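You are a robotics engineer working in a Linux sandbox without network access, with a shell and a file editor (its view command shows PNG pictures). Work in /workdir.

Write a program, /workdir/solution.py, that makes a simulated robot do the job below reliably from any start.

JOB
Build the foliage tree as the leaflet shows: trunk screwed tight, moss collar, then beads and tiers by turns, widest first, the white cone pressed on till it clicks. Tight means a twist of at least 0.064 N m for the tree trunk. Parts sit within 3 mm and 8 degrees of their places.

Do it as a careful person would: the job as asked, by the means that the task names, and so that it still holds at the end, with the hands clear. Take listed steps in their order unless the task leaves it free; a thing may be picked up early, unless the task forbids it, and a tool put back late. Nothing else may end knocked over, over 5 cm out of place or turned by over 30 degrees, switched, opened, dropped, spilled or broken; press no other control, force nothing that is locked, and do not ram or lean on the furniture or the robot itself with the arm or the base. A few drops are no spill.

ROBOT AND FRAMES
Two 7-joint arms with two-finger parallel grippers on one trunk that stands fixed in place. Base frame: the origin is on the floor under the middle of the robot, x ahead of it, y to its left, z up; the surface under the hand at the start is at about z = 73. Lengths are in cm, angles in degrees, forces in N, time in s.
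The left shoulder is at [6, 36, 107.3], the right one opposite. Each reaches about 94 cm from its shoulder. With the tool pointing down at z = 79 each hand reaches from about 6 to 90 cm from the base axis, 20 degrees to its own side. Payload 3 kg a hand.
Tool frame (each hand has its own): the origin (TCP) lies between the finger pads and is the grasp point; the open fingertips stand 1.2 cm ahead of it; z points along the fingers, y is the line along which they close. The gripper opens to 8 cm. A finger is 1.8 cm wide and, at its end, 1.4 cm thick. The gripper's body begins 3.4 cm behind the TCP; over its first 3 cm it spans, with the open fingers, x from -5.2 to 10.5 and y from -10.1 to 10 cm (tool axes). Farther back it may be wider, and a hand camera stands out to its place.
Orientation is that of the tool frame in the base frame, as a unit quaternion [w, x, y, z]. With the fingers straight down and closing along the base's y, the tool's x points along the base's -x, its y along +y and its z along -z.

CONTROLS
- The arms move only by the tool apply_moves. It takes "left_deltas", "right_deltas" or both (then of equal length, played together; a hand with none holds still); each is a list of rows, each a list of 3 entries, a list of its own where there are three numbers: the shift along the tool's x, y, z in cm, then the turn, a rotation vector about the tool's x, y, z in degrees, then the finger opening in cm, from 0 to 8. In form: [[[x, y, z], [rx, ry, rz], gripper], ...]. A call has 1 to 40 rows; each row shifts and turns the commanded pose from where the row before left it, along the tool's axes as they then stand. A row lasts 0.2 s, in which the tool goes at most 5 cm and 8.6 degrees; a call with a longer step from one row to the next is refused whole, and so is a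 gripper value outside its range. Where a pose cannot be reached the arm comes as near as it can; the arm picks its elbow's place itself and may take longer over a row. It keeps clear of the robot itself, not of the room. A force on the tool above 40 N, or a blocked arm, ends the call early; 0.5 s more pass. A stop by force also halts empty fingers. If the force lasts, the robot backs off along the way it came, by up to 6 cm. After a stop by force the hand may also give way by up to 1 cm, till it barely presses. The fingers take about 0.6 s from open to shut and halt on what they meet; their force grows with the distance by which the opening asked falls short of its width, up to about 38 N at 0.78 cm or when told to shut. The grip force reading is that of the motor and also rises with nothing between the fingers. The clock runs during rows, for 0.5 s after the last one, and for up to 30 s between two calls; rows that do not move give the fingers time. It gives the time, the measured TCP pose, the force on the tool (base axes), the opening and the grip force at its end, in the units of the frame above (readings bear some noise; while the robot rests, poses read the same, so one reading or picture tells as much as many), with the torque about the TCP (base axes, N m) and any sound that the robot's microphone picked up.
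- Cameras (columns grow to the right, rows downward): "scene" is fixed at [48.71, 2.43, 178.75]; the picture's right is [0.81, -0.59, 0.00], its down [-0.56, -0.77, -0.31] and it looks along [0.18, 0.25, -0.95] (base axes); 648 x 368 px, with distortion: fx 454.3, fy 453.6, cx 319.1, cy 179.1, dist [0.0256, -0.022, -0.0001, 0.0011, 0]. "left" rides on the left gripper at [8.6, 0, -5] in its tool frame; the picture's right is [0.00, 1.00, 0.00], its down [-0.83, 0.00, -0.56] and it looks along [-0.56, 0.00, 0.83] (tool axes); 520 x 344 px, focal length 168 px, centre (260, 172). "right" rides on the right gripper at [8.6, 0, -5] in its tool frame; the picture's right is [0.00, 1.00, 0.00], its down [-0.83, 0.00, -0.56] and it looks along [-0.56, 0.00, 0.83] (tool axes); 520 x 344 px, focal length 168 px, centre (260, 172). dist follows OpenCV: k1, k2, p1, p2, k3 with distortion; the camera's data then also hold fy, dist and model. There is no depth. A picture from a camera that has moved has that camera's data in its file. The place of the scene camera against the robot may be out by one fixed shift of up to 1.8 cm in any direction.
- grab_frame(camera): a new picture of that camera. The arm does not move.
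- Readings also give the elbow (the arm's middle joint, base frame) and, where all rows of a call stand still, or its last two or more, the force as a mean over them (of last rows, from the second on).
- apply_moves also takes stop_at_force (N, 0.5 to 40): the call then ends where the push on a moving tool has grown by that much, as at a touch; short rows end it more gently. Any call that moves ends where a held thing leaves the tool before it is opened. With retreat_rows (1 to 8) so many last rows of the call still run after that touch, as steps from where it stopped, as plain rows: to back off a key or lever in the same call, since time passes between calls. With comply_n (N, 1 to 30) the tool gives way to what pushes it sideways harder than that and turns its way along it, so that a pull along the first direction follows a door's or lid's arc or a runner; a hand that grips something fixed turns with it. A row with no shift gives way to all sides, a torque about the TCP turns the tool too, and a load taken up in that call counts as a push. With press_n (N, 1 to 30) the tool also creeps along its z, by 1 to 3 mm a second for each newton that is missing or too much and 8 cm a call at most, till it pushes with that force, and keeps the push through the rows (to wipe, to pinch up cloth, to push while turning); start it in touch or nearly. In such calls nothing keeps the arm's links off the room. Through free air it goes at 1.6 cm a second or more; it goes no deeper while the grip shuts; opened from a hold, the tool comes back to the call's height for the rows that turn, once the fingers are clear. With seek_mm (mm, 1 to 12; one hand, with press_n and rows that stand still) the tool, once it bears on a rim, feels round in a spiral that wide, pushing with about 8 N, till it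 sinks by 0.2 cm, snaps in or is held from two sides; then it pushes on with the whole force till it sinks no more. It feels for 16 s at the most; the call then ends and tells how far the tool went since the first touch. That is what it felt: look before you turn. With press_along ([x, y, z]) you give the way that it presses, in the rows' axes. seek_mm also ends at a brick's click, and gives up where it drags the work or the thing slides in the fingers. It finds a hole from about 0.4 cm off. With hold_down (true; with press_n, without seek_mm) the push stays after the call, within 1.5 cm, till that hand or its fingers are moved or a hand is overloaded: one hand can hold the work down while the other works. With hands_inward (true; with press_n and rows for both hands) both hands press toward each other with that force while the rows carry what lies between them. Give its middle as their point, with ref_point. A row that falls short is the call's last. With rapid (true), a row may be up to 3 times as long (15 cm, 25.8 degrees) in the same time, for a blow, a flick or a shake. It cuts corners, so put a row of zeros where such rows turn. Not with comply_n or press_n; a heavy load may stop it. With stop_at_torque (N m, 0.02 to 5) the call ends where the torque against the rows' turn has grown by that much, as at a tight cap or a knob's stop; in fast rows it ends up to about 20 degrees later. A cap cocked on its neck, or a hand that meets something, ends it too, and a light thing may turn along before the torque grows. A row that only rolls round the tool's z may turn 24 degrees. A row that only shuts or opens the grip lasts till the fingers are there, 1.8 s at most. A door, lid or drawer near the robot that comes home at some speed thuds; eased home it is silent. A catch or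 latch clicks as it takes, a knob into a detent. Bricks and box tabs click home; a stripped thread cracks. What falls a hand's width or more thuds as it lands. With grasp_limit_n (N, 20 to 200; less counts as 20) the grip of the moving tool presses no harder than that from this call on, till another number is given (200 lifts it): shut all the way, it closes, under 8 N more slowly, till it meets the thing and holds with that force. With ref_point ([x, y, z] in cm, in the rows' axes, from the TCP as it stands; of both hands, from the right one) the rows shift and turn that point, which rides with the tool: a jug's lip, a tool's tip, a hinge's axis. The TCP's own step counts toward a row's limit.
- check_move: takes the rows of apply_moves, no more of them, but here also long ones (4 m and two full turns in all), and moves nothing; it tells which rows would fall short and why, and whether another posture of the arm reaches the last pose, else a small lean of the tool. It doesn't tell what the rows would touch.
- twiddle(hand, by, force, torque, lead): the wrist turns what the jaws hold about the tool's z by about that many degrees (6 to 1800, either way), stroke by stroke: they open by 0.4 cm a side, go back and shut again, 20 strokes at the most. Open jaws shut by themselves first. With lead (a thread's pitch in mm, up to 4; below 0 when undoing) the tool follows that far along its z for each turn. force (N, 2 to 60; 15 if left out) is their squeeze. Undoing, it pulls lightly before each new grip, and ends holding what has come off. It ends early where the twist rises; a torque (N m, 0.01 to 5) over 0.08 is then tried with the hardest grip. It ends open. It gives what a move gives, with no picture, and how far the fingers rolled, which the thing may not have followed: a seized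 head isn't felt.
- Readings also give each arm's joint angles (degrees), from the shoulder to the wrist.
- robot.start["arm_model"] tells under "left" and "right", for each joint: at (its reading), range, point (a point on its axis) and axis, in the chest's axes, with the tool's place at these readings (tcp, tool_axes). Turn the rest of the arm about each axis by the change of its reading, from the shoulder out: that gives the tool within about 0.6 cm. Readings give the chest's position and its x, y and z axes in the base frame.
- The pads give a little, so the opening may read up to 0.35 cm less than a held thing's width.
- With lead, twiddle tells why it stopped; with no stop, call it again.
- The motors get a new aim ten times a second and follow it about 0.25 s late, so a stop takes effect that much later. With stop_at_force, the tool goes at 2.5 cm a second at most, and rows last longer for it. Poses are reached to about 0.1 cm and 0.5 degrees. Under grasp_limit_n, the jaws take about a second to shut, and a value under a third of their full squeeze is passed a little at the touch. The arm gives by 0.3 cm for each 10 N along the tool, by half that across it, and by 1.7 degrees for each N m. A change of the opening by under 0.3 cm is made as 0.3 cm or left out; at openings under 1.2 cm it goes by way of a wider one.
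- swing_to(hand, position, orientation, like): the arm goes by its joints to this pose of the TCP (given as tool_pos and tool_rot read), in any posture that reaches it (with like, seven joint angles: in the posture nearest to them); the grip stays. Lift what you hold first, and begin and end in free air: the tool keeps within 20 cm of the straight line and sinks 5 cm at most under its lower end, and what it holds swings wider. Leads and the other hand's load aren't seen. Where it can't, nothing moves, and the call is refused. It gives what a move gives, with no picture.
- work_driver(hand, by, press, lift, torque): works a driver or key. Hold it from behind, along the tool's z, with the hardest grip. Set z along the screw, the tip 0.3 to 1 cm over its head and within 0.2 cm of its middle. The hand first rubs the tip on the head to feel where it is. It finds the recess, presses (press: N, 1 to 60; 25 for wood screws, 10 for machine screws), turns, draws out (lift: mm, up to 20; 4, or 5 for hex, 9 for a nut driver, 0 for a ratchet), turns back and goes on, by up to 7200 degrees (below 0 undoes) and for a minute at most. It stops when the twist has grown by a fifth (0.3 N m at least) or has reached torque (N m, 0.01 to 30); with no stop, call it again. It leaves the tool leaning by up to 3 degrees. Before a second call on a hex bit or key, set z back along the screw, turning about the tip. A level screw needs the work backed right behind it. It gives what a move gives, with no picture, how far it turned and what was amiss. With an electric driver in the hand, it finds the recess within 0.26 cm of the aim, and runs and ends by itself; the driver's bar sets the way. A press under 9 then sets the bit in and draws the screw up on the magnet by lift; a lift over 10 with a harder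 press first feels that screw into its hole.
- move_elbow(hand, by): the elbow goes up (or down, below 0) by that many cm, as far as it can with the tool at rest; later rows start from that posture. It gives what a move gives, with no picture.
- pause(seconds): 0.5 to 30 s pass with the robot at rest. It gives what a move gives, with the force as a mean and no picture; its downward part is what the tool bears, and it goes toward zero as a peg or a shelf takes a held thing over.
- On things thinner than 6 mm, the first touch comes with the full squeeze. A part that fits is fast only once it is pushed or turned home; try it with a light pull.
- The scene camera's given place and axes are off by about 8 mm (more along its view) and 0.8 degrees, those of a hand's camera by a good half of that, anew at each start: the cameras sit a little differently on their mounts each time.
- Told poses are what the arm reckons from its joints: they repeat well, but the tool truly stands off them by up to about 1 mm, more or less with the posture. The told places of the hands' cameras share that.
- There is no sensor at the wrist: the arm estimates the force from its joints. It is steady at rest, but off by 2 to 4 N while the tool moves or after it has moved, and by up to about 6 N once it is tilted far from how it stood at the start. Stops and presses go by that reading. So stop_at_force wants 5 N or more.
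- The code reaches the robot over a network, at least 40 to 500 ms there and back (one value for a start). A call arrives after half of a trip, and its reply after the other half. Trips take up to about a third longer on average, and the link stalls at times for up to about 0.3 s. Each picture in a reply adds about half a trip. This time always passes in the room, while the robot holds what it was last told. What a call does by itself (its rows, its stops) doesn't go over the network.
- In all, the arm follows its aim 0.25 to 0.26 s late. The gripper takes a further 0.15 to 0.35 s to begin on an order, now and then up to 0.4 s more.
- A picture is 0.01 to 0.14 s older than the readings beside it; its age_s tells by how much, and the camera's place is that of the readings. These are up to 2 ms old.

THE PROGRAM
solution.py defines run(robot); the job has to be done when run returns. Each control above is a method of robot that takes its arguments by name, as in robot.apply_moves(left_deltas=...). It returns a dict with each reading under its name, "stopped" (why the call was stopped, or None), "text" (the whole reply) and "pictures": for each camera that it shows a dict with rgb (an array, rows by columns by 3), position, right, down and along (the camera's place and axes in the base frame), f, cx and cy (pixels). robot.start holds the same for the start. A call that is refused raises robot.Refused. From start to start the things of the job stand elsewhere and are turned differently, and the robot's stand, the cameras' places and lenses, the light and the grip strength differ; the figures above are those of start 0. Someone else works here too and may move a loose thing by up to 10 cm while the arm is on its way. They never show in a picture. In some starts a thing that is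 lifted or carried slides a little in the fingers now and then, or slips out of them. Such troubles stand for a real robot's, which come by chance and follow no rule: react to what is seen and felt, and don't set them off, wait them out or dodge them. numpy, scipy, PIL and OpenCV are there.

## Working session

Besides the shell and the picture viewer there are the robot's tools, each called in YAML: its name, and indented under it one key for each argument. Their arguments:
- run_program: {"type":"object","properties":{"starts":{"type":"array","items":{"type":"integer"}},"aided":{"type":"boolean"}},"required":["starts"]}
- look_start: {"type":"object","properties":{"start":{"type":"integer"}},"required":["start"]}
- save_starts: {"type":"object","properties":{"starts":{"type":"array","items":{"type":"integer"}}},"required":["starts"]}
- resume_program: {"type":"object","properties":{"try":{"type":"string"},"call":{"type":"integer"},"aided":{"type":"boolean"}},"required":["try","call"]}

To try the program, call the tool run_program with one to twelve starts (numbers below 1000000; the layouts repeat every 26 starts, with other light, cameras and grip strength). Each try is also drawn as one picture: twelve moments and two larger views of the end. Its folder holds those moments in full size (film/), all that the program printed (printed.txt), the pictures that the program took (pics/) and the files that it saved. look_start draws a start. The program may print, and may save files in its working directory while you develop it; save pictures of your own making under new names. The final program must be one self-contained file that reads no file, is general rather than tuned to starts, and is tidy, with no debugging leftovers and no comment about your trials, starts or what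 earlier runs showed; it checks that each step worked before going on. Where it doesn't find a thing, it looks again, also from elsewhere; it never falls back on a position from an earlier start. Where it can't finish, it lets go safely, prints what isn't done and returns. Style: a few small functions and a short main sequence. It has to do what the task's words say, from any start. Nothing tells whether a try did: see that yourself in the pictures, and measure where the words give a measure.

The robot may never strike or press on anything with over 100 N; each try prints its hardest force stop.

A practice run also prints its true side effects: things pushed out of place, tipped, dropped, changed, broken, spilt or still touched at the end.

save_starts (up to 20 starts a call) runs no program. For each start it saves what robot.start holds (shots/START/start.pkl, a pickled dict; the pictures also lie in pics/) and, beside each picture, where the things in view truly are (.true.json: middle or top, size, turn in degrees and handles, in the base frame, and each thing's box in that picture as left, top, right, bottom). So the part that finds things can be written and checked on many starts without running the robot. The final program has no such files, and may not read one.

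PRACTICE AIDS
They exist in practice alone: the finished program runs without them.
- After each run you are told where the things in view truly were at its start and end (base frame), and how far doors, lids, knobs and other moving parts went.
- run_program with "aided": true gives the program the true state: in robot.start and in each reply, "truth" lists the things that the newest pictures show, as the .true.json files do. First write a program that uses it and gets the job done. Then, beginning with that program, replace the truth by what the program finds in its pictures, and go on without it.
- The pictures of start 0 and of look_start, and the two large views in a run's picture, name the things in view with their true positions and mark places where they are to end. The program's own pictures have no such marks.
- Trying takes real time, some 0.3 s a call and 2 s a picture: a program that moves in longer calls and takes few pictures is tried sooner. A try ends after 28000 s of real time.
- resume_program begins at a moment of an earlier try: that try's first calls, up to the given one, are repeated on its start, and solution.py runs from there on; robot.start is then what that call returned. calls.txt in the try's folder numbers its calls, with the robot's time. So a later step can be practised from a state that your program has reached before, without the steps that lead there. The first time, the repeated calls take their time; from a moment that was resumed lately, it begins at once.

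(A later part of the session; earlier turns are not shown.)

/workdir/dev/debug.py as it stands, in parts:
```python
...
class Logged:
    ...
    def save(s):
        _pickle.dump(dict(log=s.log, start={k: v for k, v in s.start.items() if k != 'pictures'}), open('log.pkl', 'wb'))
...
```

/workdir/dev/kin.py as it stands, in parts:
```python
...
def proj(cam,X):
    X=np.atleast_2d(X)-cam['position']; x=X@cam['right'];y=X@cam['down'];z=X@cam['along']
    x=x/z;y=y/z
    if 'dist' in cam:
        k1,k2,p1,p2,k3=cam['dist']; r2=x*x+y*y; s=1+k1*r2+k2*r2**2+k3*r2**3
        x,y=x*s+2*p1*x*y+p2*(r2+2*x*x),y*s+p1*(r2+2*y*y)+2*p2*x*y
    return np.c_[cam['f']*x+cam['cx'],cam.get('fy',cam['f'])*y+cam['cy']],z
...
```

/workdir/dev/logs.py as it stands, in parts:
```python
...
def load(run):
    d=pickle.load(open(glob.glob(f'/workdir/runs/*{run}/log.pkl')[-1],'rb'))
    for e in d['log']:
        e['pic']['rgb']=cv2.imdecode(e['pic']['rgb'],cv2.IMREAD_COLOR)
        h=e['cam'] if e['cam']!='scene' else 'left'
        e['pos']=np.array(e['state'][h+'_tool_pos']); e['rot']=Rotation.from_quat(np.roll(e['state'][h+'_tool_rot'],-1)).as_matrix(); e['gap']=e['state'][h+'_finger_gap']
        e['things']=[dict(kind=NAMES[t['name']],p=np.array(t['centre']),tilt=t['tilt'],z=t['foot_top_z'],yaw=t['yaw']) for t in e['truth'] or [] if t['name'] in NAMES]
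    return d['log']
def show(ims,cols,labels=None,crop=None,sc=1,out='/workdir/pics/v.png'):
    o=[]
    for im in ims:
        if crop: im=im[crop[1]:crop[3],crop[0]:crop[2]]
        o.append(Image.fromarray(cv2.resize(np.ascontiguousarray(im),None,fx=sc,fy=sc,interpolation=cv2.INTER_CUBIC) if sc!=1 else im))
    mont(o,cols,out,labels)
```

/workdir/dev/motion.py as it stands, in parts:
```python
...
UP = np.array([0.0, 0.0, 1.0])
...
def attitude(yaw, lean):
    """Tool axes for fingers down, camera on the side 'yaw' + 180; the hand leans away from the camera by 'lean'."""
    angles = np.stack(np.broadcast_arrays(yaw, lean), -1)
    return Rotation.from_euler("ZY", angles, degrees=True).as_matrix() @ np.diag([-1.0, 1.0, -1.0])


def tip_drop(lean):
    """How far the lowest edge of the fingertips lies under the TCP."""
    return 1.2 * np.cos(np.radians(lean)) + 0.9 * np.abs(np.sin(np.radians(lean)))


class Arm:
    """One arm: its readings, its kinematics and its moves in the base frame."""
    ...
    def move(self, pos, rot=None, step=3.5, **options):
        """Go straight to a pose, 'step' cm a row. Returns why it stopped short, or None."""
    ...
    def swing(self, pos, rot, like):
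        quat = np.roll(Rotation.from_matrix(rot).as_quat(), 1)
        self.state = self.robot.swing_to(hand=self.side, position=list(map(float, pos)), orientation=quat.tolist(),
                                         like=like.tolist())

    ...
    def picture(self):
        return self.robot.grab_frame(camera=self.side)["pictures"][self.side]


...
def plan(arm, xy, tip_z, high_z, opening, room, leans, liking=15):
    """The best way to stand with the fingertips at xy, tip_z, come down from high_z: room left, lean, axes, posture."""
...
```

```bash
cd /workdir && cat dev/aided.py dev/debug.py dev/logs.py dev/kin.py dev/mont.py
```

```text
PART = {"collar": (2.7, 1.0, 5.4, 0.8), "bead": (1.3, 1.2, 2.6, 1.0), "topper": (1.05, 4.2, 2.1, 4.0),
        "widest": (7.5, 2.3, 3.0, 0.6), "wide": (6.4, 1.7, 3.0, 0.6), "middle": (5.3, 2.3, 3.0, 0.6),
        "narrow": (4.3, 1.7, 3.0, 0.6), "narrowest": (3.3, 2.2, 3.0, 0.6), "base": (5.6, 4.0, 0, 0), "trunk": (.8, 15.2, 1.6, 3.8)}
NAMES = {"moss collar": "collar", "spacer bead": "bead", "white cone topper": "topper", "tree trunk": "trunk", "concrete tree base": "base",
         **{k + " tier": k for k in ("widest", "wide", "middle", "narrow", "narrowest")}}
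FLOOR = 74.1; WALL = np.array([-.89, 0, .45, 94.65 * .89 - 73 * .45]); HIGH = 101


def run(robot):
    L, R = Arm(robot, "left"), Arm(robot, "right")
    def snap(tag):
        robot.tag = tag; L.picture()
        return [dict(kind=NAMES[t['name']], p=np.array(t['centre']), tilt=t['tilt'], z=t['foot_top_z'], yaw=t['yaw']) for t in robot.truth if t['name'] in NAMES]
    R.move([42, -42, 108])
    things = []
    for y in (50, 28, 6):
        L.move([64, y, 106], attitude(0, 0)); things = snap('survey')
    base = next(t for t in things if t['kind'] == 'base'); trunk = next(t for t in things if t['kind'] == 'trunk')
    fixed = [(*trunk['p'][:2], 2.8, 77.1)]
    def room(skip, extra=()):
        return np.array(fixed + list(extra) + [(*t['p'][:2], PART[t['kind']][0], FLOOR + PART[t['kind']][1]) for t in things if t is not skip]), FLOOR, WALL
    def update(t, seen):
        c = [s for s in seen if s['kind'] == t['kind'] and not any(o is not t and o['kind'] == t['kind'] and np.linalg.norm(o['p'] - s['p']) < .5 for o in things) and (s['p'][2] < 77.5 or t['kind'] == 'trunk')]
        s = min(c, key=lambda s: np.linalg.norm(s['p'] - t['p']))
        d = np.linalg.norm(s['p'] - t['p'])
        if d > .15: print('!! MOVED', t['kind'], t['p'], '->', s['p'], 'tilt', s['tilt'])
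        t.update(s); return d
    def held(t, tag):
        seen = snap(tag)
        c = [s for s in seen if s['kind'] == t['kind']]
        if not c: print('!! not seen', t['kind']); return None
        s = min(c, key=lambda s: np.linalg.norm(s['p'] - L.pos)); loc = L.rot.T @ (s['p'] - L.pos)
        print('  held', tag, 'loc', loc, 'tilt', s['tilt'], 'gap', L.gap)
        if L.gap < 1: print('!! LOST', [(x['p'], x['tilt']) for x in c]); return None
        return loc
    def pick(t, leans, liking):
        r, h, w, d = PART[t['kind']]
        for i in range(3):
            gap, lean, rot, high, low = plan(L, t['p'][:2], FLOOR + h - d, HIGH, w + 1.6, room(t), leans, liking)
            print('PICK', t['kind'], t['p'], 'room', round(gap, 1), 'lean', lean, 'low', low.round())
            at = np.r_[t['p'][:2], FLOOR + h - d + tip_drop(lean)]
            L.swing([*at[:2], HIGH], rot, high); L.opening = 8
            L.move(at + 4.5 * UP, rot)
            if update(t, snap('look ' + t['kind'])) > .5: L.move([*L.pos[:2], HIGH]); continue
            L.opening = min(8, w + 1.6); at[:2] = t['p'][:2]
            L.settle(at + 1.5 * UP, rot); L.move(at, step=.3, stop_at_force=6)
            if update(t, snap('open ' + t['kind'])) > .5: L.move([*L.pos[:2], HIGH]); continue
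            L.grip(0); l0 = held(t, 'shut ' + t['kind'])
            L.move([*L.pos[:2], HIGH])
            return lean, l0
    def carry(t, xy, tip_z, lean, extra=()):
        gap, lean, rot, high, low = plan(L, xy, tip_z, HIGH, PART[t['kind']][2] + 1.2, room(t, extra), [lean])
        print('CARRY', xy, 'room', round(gap, 1), 'low', low.round())
        L.swing([*xy, HIGH], rot, high); return rot
    LEANS = np.arange(-10, 41, 10.)
    for t, spot in zip([t for t in things if t['kind'] in ('bead', 'topper') and abs(t['p'][1] - 27.5) < 8], [(65, -1), (66, -8), (64, 58), (70, 63)]):
        lean, l0 = pick(t, LEANS, 15); r, h, w, d = PART[t['kind']]
        rot = carry(t, np.array(spot, float), FLOOR + h - d, lean)
        L.move([*spot, FLOOR + h - d + tip_drop(lean) + 1.2], rot); l1 = held(t, 'carried ' + t['kind'])
        L.move(L.pos - 1.2 * UP, step=.2, stop_at_force=6); L.grip(w + 1.6); L.move([*spot, HIGH])
        t['p'][:2] = spot
    # trunk
    pick(trunk, [0.], 0); things = [x for x in things if x is not trunk]; rot = L.rot
    L.move([*base['p'][:2], HIGH]); L.move([*base['p'][:2], 93.2], rot); l1 = held(trunk, 'carried trunk')
    base = next(t for t in snap('carried trunk') if t['kind'] == 'base')
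    L.settle(np.r_[base['p'][:2], 80.0], rot, held=np.array([l1[0], 0, 12.6])); L.move(L.pos - 2.2 * UP, step=.15, stop_at_force=6)
    for i in range(3):
        L.state = robot.twiddle(hand='left', by=1800, force=15, torque=.11, lead=1.25)
        if L.state['stopped']: break
    L.opening = 8; print([s for s in snap('screwed') if s['kind'] in ('trunk', 'base')])
    L.move([*L.pos[:2], HIGH]); tree = [(*base['p'][:2], .8, 93.3)]; fixed += tree
    top = 78.1
    for kind in ['collar'] + [k for tier in ("widest", "wide", "middle", "narrow", "narrowest") for k in ('bead', tier)] + ['topper']:
        for attempt in range(3):
            t = min((t for t in things if t['kind'] == kind), key=lambda t: np.linalg.norm(t['p'] - base['p']))
            lean, l0 = pick(t, LEANS, 15); r, h, w, d = PART[kind]
            fixed.remove(tree[0]); rot = carry(t, base['p'][:2], 91 if kind != 'topper' else 92.5, lean); fixed += tree
            L.move([*base['p'][:2], 97.5], rot); l1 = held(t, 'carried ' + kind)
            if l1 is not None: break
            L.move([*L.pos[:2], HIGH])
        axis = next(s for s in snap('carried ' + kind) if s['kind'] == 'trunk')['p'] if False else base['p']
        if np.linalg.norm(l1 - l0) > .17: print('!! SLID', l0, l1)
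        L.settle(np.r_[axis[:2], 94.2 + (2 if kind == 'topper' else 0)], rot, held=l1 if np.linalg.norm(l1 - l0) > .17 else np.array([0, 0, 0]) + rot.T @ UP * (rot @ l1)[2])
        thick = {'collar': 1.0, 'bead': 1.2}.get(kind, 1.4)
        if kind == 'topper':
            L.move(L.pos - 2.4 * UP, step=.15, stop_at_force=6); held(t, 'touch topper')
            L.move(L.pos - 1.5 * UP, step=.1, stop_at_force=25); held(t, 'pressed topper')
        else:
            z = max(90.6, top + thick - d + tip_drop(lean) + .25)
            L.move([*L.pos[:2], z], step=.25, stop_at_force=6)
        L.grip(w + 1.4); L.opening = 8; L.move([*base['p'][:2], 97.5 + (3 if kind == 'topper' else 0)]); top += thick
        seen = snap('placed ' + kind)
        print('  TREE', [(s['kind'], *s['p'].tolist(), s['tilt']) for s in sorted(seen, key=lambda s: s['z'][1]) if np.linalg.norm(s['p'][:2] - base['p'][:2]) < 2][-4:])
        base['p'][:2] = next(s for s in seen if s['kind'] == 'trunk')['p'][:2]
        things = [x for x in things if x is not t]; fixed.append((*base['p'][:2], r, top))
        L.move([*L.pos[:2], HIGH + (3 if kind == 'topper' else 0)])


# ---------------------------------------------------------------- development logging
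import pickle as _pickle, zlib as _zlib, time as _time
np.set_printoptions(precision=2, suppress=True, linewidth=200)
class Logged:
    def __init__(s, robot):
        s.r = robot; s.start = robot.start; s.Refused = robot.Refused; s.last = robot.start; s.log = []; s.tag = ''; s.n = 0
        s.truth = robot.start.get('truth')
    def __getattr__(s, name):
        def f(**kw):
            r = getattr(s.r, name)(**kw); s.n += 1
            if 'truth' in r: s.truth = r['truth']
            if name == 'grab_frame':
                p = r['pictures'][kw['camera']]
                s.log.append(dict(n=s.n, tag=s.tag, cam=kw['camera'], pic={k: (cv2.imencode('.png', v)[1] if k == 'rgb' else v) for k, v in p.items()},
                                  state={k: v for k, v in s.last.items() if k not in ('pictures', 'truth', 'text', 'arm_model')}, truth=r.get('truth')))
            elif name != 'check_move':
                s.last = r
                extra = [l for l in r['text'].split('\n') if not l.startswith(('left_', 'right_', 'chest', 'clock', 'truth', 'left joints', 'right joints', 'stops so far'))]
                h = 'right' if 'right_deltas' in kw or kw.get('hand') == 'right' else 'left'
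                print(f"  #{s.n} {r['clock']:.0f}s {name[:5]} {h[0]} {r[h+'_tool_pos']} gap {r[h+'_finger_gap']} gf {r[h+'_grasp_force']} F {r[h+'_force']} q {[round(a) for a in r[h+'_joint angles']]}", ' | '.join(e[:90] for e in extra))
            return r
        return f
    def save(s):
        _pickle.dump(dict(log=s.log, start={k: v for k, v in s.start.items() if k != 'pictures'}), open('log.pkl', 'wb'))
_run = run
def run(robot):
    global LOG
    LOG = Logged(robot)
    try: _run(LOG)
    finally: LOG.save()
import pickle,glob,cv2,numpy as np,sys
sys.path.insert(0,'/workdir/dev')
from mont import mont
from PIL import Image
from scipy.spatial.transform import Rotation
np.set_printoptions(precision=2,suppress=True,linewidth=200)
NAMES = {"moss collar": "collar", "spacer bead": "bead", "white cone topper": "topper", "tree trunk": "trunk", "concrete tree base": "base",
         **{k + " tier": k for k in ("widest", "wide", "middle", "narrow", "narrowest")}}
def load(run):
    d=pickle.load(open(glob.glob(f'/workdir/runs/*{run}/log.pkl')[-1],'rb'))
    for e in d['log']:
        e['pic']['rgb']=cv2.imdecode(e['pic']['rgb'],cv2.IMREAD_COLOR)
        h=e['cam'] if e['cam']!='scene' else 'left'
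        e['pos']=np.array(e['state'][h+'_tool_pos']); e['rot']=Rotation.from_quat(np.roll(e['state'][h+'_tool_rot'],-1)).as_matrix(); e['gap']=e['state'][h+'_finger_gap']
        e['things']=[dict(kind=NAMES[t['name']],p=np.array(t['centre']),tilt=t['tilt'],z=t['foot_top_z'],yaw=t['yaw']) for t in e['truth'] or [] if t['name'] in NAMES]
    return d['log']
def show(ims,cols,labels=None,crop=None,sc=1,out='/workdir/pics/v.png'):
    o=[]
    for im in ims:
        if crop: im=im[crop[1]:crop[3],crop[0]:crop[2]]
        o.append(Image.fromarray(cv2.resize(np.ascontiguousarray(im),None,fx=sc,fy=sc,interpolation=cv2.INTER_CUBIC) if sc!=1 else im))
    mont(o,cols,out,labels)
import numpy as np, pickle, cv2
from scipy.spatial.transform import Rotation as Rot
np.set_printoptions(precision=2, suppress=True, linewidth=200)
def fk(m,q,chest):
    pts=np.array(m['point'])+chest; ax=np.array(m['axis']); ax/=np.linalg.norm(ax,axis=1)[:,None]
    R=np.eye(3); t=np.zeros(3); P=[];A=[]
    for i in range(7):
        P.append(R@pts[i]+t); A.append(R@ax[i])
        Ri=Rot.from_rotvec(ax[i]*np.radians(q[i]-m['at'][i])).as_matrix()
        t=t+R@(pts[i]-Ri@pts[i]); R=R@Ri
    return np.array(P),np.array(A),R@(np.array(m['tcp'])+chest)+t,R@np.array(m['tool_axes']).T
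def proj(cam,X):
    X=np.atleast_2d(X)-cam['position']; x=X@cam['right'];y=X@cam['down'];z=X@cam['along']
    x=x/z;y=y/z
    if 'dist' in cam:
        k1,k2,p1,p2,k3=cam['dist']; r2=x*x+y*y; s=1+k1*r2+k2*r2**2+k3*r2**3
        x,y=x*s+2*p1*x*y+p2*(r2+2*x*x),y*s+p1*(r2+2*y*y)+2*p2*x*y
    return np.c_[cam['f']*x+cam['cx'],cam.get('fy',cam['f'])*y+cam['cy']],z
def spheres(m,q,chest):
    P,A,p,R=fk(m,q,chest)
    W=P[4]; f=A[4]*np.sign(A[4]@(W-P[3])); s=-A[5]; z=R[:,2]
    out=[]
    for a,b,r in [(0,0,5.5),(0,4,5.5),(0,7.5,5.5),(-5,9.5,3),(-9,9,3),(-13,8.5,3),(-18,5,5),(-22,0,6),(-28,0,6),(-34,0,6)]:
        out.append([*(W+a*f+b*s),r])
    for zz,r in [(-24.5,4.8),(-20.7,5),(-16,4.8),(-12.5,4.6)]:
        out.append([*(p+zz*z),r])
    for y in [-7.5,-4,0,4,7.5]:
        out.append([*(p+R@[0,y,-6.4]),3])
    out.append([*(p+R@[8.6,0,-5.5]),2])
    return np.array(out)
if __name__=='__main__':
    import sys; sys.path.insert(0,'dev')
    from mont import mont
    from PIL import Image
    ims=[]
    for s in [0,1,3,4,9,10]:
        d=pickle.load(open(f'shots/{s}/start.pkl','rb')); cam=d['pictures']['scene']; im=cam['rgb'].copy()
        for h in ['left','right']:
            S=spheres(d['arm_model'][h],d[h+'_joint angles'],np.array(d['chest position']))
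            uv,z=proj(cam,S[:,:3])
            for (u,v),zz,r in zip(uv,z,S[:,3]):
                if zz>5 and abs(u)<2000 and abs(v)<2000: cv2.circle(im,(int(u),int(v)),int(cam['f']*r/zz),(255,0,0),1)
        ims.append(Image.fromarray(im))
    mont(ims,2,'pics/v.png')
import sys,pickle
from PIL import Image, ImageDraw
import numpy as np
def load(f):
    if f.endswith('.pkl'):
        d=pickle.load(open(f,'rb')); d=d.get('pictures',{'x':d})
        return Image.fromarray(list(d.values())[0]['rgb'])
    return Image.open(f).convert('RGB')
def mont(ims,cols,out,labels=None):
    w=max(i.width for i in ims);h=max(i.height for i in ims)
    W=Image.new('RGB',(w*min(cols,len(ims)),h*((len(ims)+cols-1)//cols)))
    for k,im in enumerate(ims):
        im=im.copy()
        if labels: ImageDraw.Draw(im).text((3,2),labels[k],fill=(255,255,0))
        W.paste(im,((k%cols)*w,(k//cols)*h))
    W.save(out)
if __name__=='__main__':
    # mont.py out cols scale crop|- files
    out,cols,sc,crop=sys.argv[1:5]; fs=sys.argv[5:]
    ims=[]
    for f in fs:
        im=load(f)
        if crop!='-': im=im.crop(tuple(map(int,crop.split(','))))
        ims.append(im.resize((int(im.width*float(sc)),int(im.height*float(sc))),Image.BICUBIC))
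    mont(ims,int(cols),out,[f.split('/')[-1][:-4] for f in fs])
```

```bash
cd /workdir && cat > dev/v1.py <<'E'
from logs import *
ims=[];lab=[]
for r in ['010_start101','010_start102','010_start103']:
    L=load(r)
    print(r,[ (i,e['tag']) for i,e in enumerate(L)][:30])
    for e in L[:3]:
        ims.append(e['pic']['rgb']); lab.append(r[-3:]+e['tag'])
show(ims,3,lab)
print(L[0]['pic'].keys(), L[0]['state'].keys())
E
cd dev && python v1.py
```

```text
010_start101 [(0, 'survey'), (1, 'survey'), (2, 'survey'), (3, 'look bead'), (4, 'open bead'), (5, 'shut bead'), (6, 'carried bead'), (7, 'look bead'), (8, 'open bead'), (9, 'shut bead'), (10, 'carried bead'), (11, 'look bead'), (12, 'open bead'), (13, 'shut bead'), (14, 'carried bead'), (15, 'look topper'), (16, 'open topper'), (17, 'shut topper'), (18, 'carried topper'), (19, 'look trunk'), (20, 'open trunk'), (21, 'shut trunk'), (22, 'carried trunk'), (23, 'carried trunk'), (24, 'screwed'), (25, 'look collar'), (26, 'open collar'), (27, 'shut collar'), (28, 'carried collar'), (29, 'placed collar')]
010_start102 [(0, 'survey'), (1, 'survey'), (2, 'survey'), (3, 'look bead'), (4, 'open bead'), (5, 'shut bead'), (6, 'carried bead'), (7, 'look bead'), (8, 'open bead'), (9, 'shut bead'), (10, 'carried bead'), (11, 'look bead'), (12, 'open bead'), (13, 'shut bead'), (14, 'carried bead'), (15, 'look topper'), (16, 'open topper'), (17, 'shut topper'), (18, 'carried topper'), (19, 'look trunk'), (20, 'open trunk'), (21, 'shut trunk'), (22, 'carried trunk'), (23, 'carried trunk'), (24, 'screwed'), (25, 'look collar'), (26, 'open collar'), (27, 'shut collar'), (28, 'carried collar'), (29, 'placed collar')]
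010_start103 [(0, 'survey'), (1, 'survey'), (2, 'survey'), (3, 'look bead'), (4, 'open bead'), (5, 'shut bead'), (6, 'carried bead'), (7, 'look bead'), (8, 'open bead'), (9, 'shut bead'), (10, 'carried bead'), (11, 'look bead'), (12, 'open bead'), (13, 'shut bead'), (14, 'carried bead'), (15, 'look topper'), (16, 'open topper'), (17, 'shut topper'), (18, 'carried topper'), (19, 'look trunk'), (20, 'open trunk'), (21, 'shut trunk'), (22, 'carried trunk'), (23, 'carried trunk'), (24, 'screwed'), (25, 'look collar'), (26, 'open collar'), (27, 'shut collar'), (28, 'carried collar'), (29, 'placed collar')]
dict_keys(['position', 'right', 'down', 'along', 'f', 'cx', 'cy', 'age_s', 'rgb']) dict_keys(['stopped', 'clock', 'left_tool_pos', 'left_tool_rot', 'left_force', 'left_moment', 'left_finger_gap', 'left_grasp_force', 'left_joint angles', 'left_elbow', 'right_tool_pos', 'right_tool_rot', 'right_force', 'right_moment', 'right_finger_gap', 'right_grasp_force', 'right_joint angles', 'right_elbow', "left joints allow a turn about the tool's z of", 'chest position', 'chest axes'])
```

View /workdir/pics/v.png

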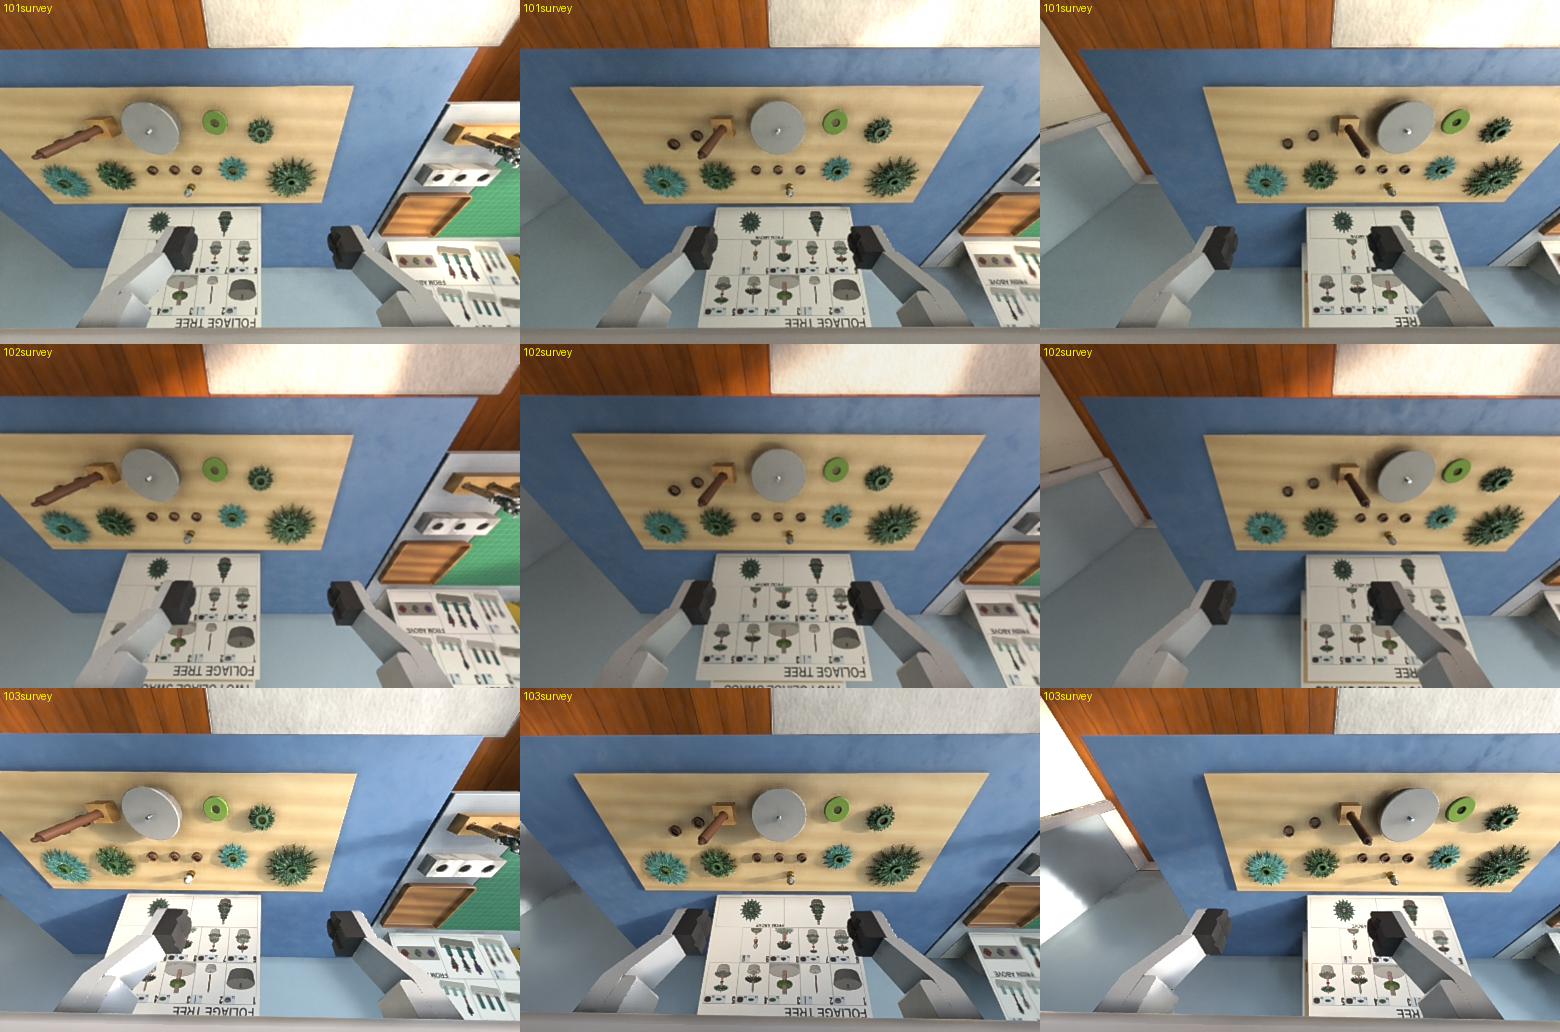

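```bash
cd /workdir/dev && cat > v1.py <<'E'
from logs import *
from kin import proj
ims=[];lab=[]
for r in ['010_start101','010_start102','010_start103']:
    L=load(r); seen=set()
    for e in L:
        if e['tag'].startswith('look') and e['tag'] not in seen:
            seen.add(e['tag']); k=e['tag'].split()[1]
            t=min([t for t in e['things'] if t['kind']==k],key=lambda t:np.linalg.norm(t['p']-e['pos']))
            p=t['p'].copy()
            if k=='trunk': p[2]=88
            uv,z=proj(e['pic'],p); u,v=uv[0].astype(int)
            im=cv2.copyMakeBorder(e['pic']['rgb'],100,100,100,100,0)[v+100-42:v+100+42,u+100-42:u+100+42]
            ims.append(im); lab.append(r[-3:]+' '+k)
show(ims,9,lab,sc=2.5)
E
python v1.py; grep -h "held\|SLID\|LOST" ../runs/010_start10*/printed.txt | grep -v "^  #" | grep -B2 -A0 "SLID\|LOST" | cut -c1-200
```

```text
  held shut topper loc [-0.03  0.02 -0.54] tilt 0 gap 2.02
  held carried topper loc [-5.41  1.36 14.64] tilt 95 gap 0.0
!! LOST [(array([68.1, 60.6, 75.1]), 95)]
--
  held shut middle loc [-0.66 -0.05  1.87] tilt 0 gap 2.61
  held carried middle loc [ 5.5  15.89 25.95] tilt 0 gap 0.0
!! LOST [(array([81.8, 11.3, 75.2]), 0)]
--
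  held shut bead loc [-0.3  -0.02  0.87] tilt 1 gap 2.34
  held carried bead loc [-0.36 -0.08  1.26] tilt 2 gap 2.32
!! SLID [-0.3  -0.02  0.87] [-0.36 -0.08  1.26]
```

View /workdir/pics/v.png

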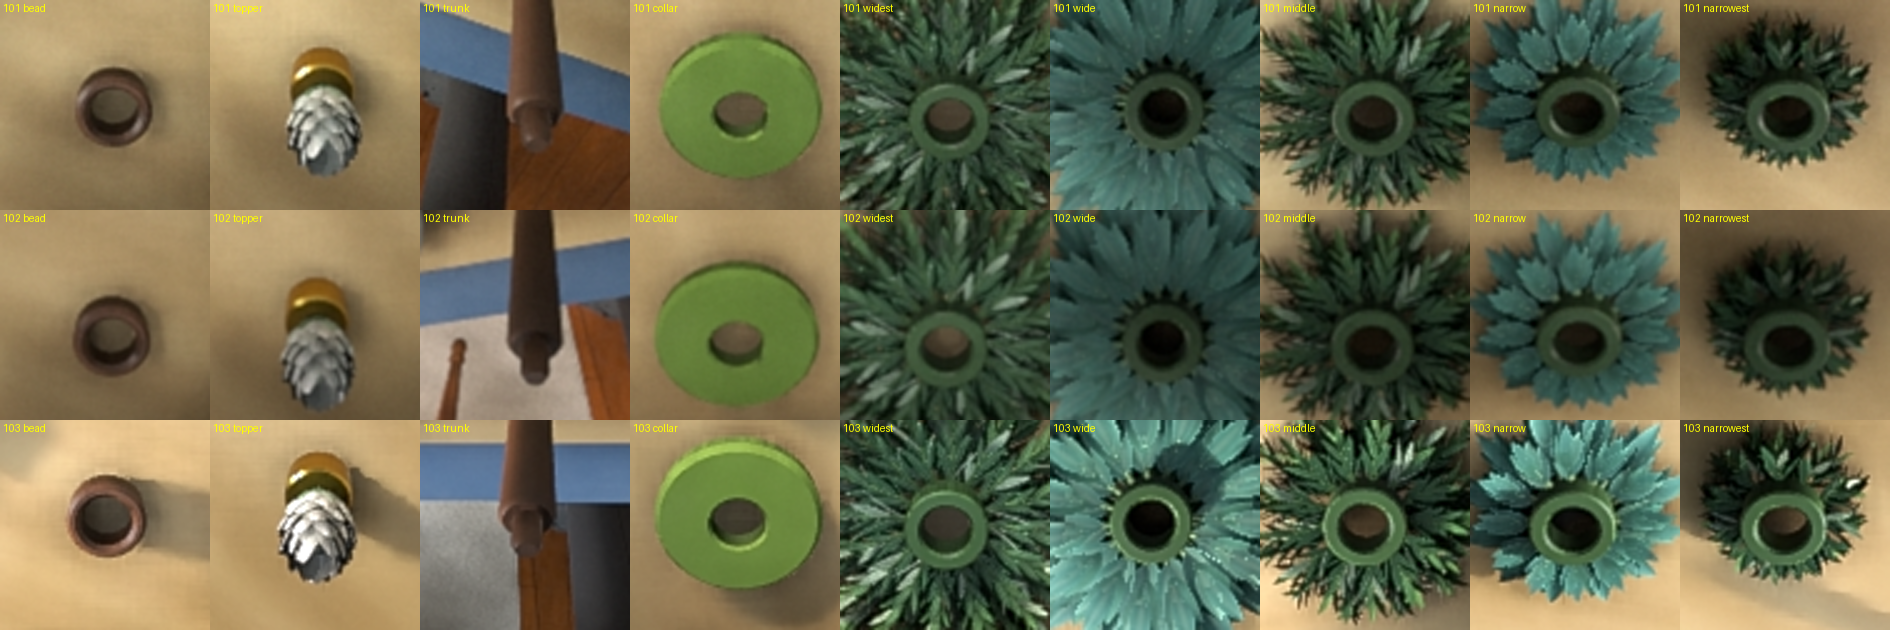

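```bash
cd /workdir && python - <<'E'
s=open('dev/debug.py').read()
s=s.replace("""                print(f"  #{s.n}""","""                note(f"  #{s.n}""")
s=s.replace("class Logged:","_LINES = []\ndef note(*a):\n    _LINES.append(' '.join(map(str, a)))\nclass Logged:")
s=s.replace("    def save(s):\n","    def save(s):\n        open('notes.txt', 'w').write('\\n'.join(_LINES) + '\\n')\n")
open('dev/debug.py','w').write(s)
E
cat > dev/collect.py <<'E'

PART = {"collar": (2.7, 1.0, 5.4, 0.8), "bead": (1.3, 1.2, 2.6, 1.0), "topper": (1.05, 4.2, 2.1, 4.0),
        "widest": (7.5, 2.3, 3.0, 0.6), "wide": (6.4, 1.7, 3.0, 0.6), "middle": (5.3, 2.3, 3.0, 0.6),
        "narrow": (4.3, 1.7, 3.0, 0.6), "narrowest": (3.3, 2.2, 3.0, 0.6), "base": (5.6, 4.0, 0, 0), "trunk": (.8, 15.2, 1.6, 3.8)}
NAMES = {"moss collar": "collar", "spacer bead": "bead", "white cone topper": "topper", "tree trunk": "trunk", "concrete tree base": "base",
         **{k + " tier": k for k in ("widest", "wide", "middle", "narrow", "narrowest")}}
FLOOR = 74.1; WALL = np.array([-.89, 0, .45, 94.65 * .89 - 73 * .45]); HIGH = 101

def run(robot):
    L, R = Arm(robot, "left"), Arm(robot, "right")
    def snap(tag):
        robot.tag = tag; L.picture()
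        return [dict(kind=NAMES[t['name']], p=np.array(t['centre'])) for t in robot.truth if t['name'] in NAMES]
    R.move([42, -42, 108])
    for y in (50, 6, 28):
        L.move([64, y, 106], attitude(0, 0)); things = snap('survey')
    get = lambda k: next(t for t in things if t['kind'] == k)['p']
    def goto(p, yaw, lean):
        L.move(p, attitude(yaw, lean))
    c = get('collar'); b = get('base')
    for tag, p in (('high', np.r_[b[:2] - [2, 0], 95]), ('low', np.r_[c[:2], 81])):
        goto([*p[:2], 101], 0, 0)
        for yaw, lean in ((0, -30), (0, 0), (-90, 0), (-170, 0), (-170, 30), (-90, 0), (0, 0), (80, 0)):
            goto(p, yaw, lean)
            snap(f'{tag} {yaw} {lean}')
        goto(p, 0, 0); goto([*p[:2], 101], 0, 0)
    room = lambda skip: (np.array([(*t['p'][:2], PART[t['kind']][0], FLOOR + PART[t['kind']][1]) for t in things if t is not skip]), FLOOR, WALL)
    beads = [t for t in things if t['kind'] == 'bead']
    for t in [t for t in things if t['kind'] != 'bead'] + beads[::2]:
        r, h, w, d = PART[t['kind']]
        leans = [0.] if t['kind'] in ('trunk', 'base') else np.arange(-10, 41, 10.)
        z = FLOOR + h - d if t['kind'] != 'base' else 90
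        gap, lean, rot, high, low = plan(L, t['p'][:2], z, HIGH, w + 1.6, room(t), leans, 15)
        at = np.r_[t['p'][:2], z + tip_drop(lean)]
        L.swing([*at[:2], HIGH], rot, high); snap('hover ' + t['kind'])
        L.move(at + 4.5 * UP, rot); snap('look ' + t['kind'])
        L.move([*at[:2], HIGH])
E
cat dev/motion.py dev/collect.py dev/debug.py > solution.py
```

```text
(no output)
```

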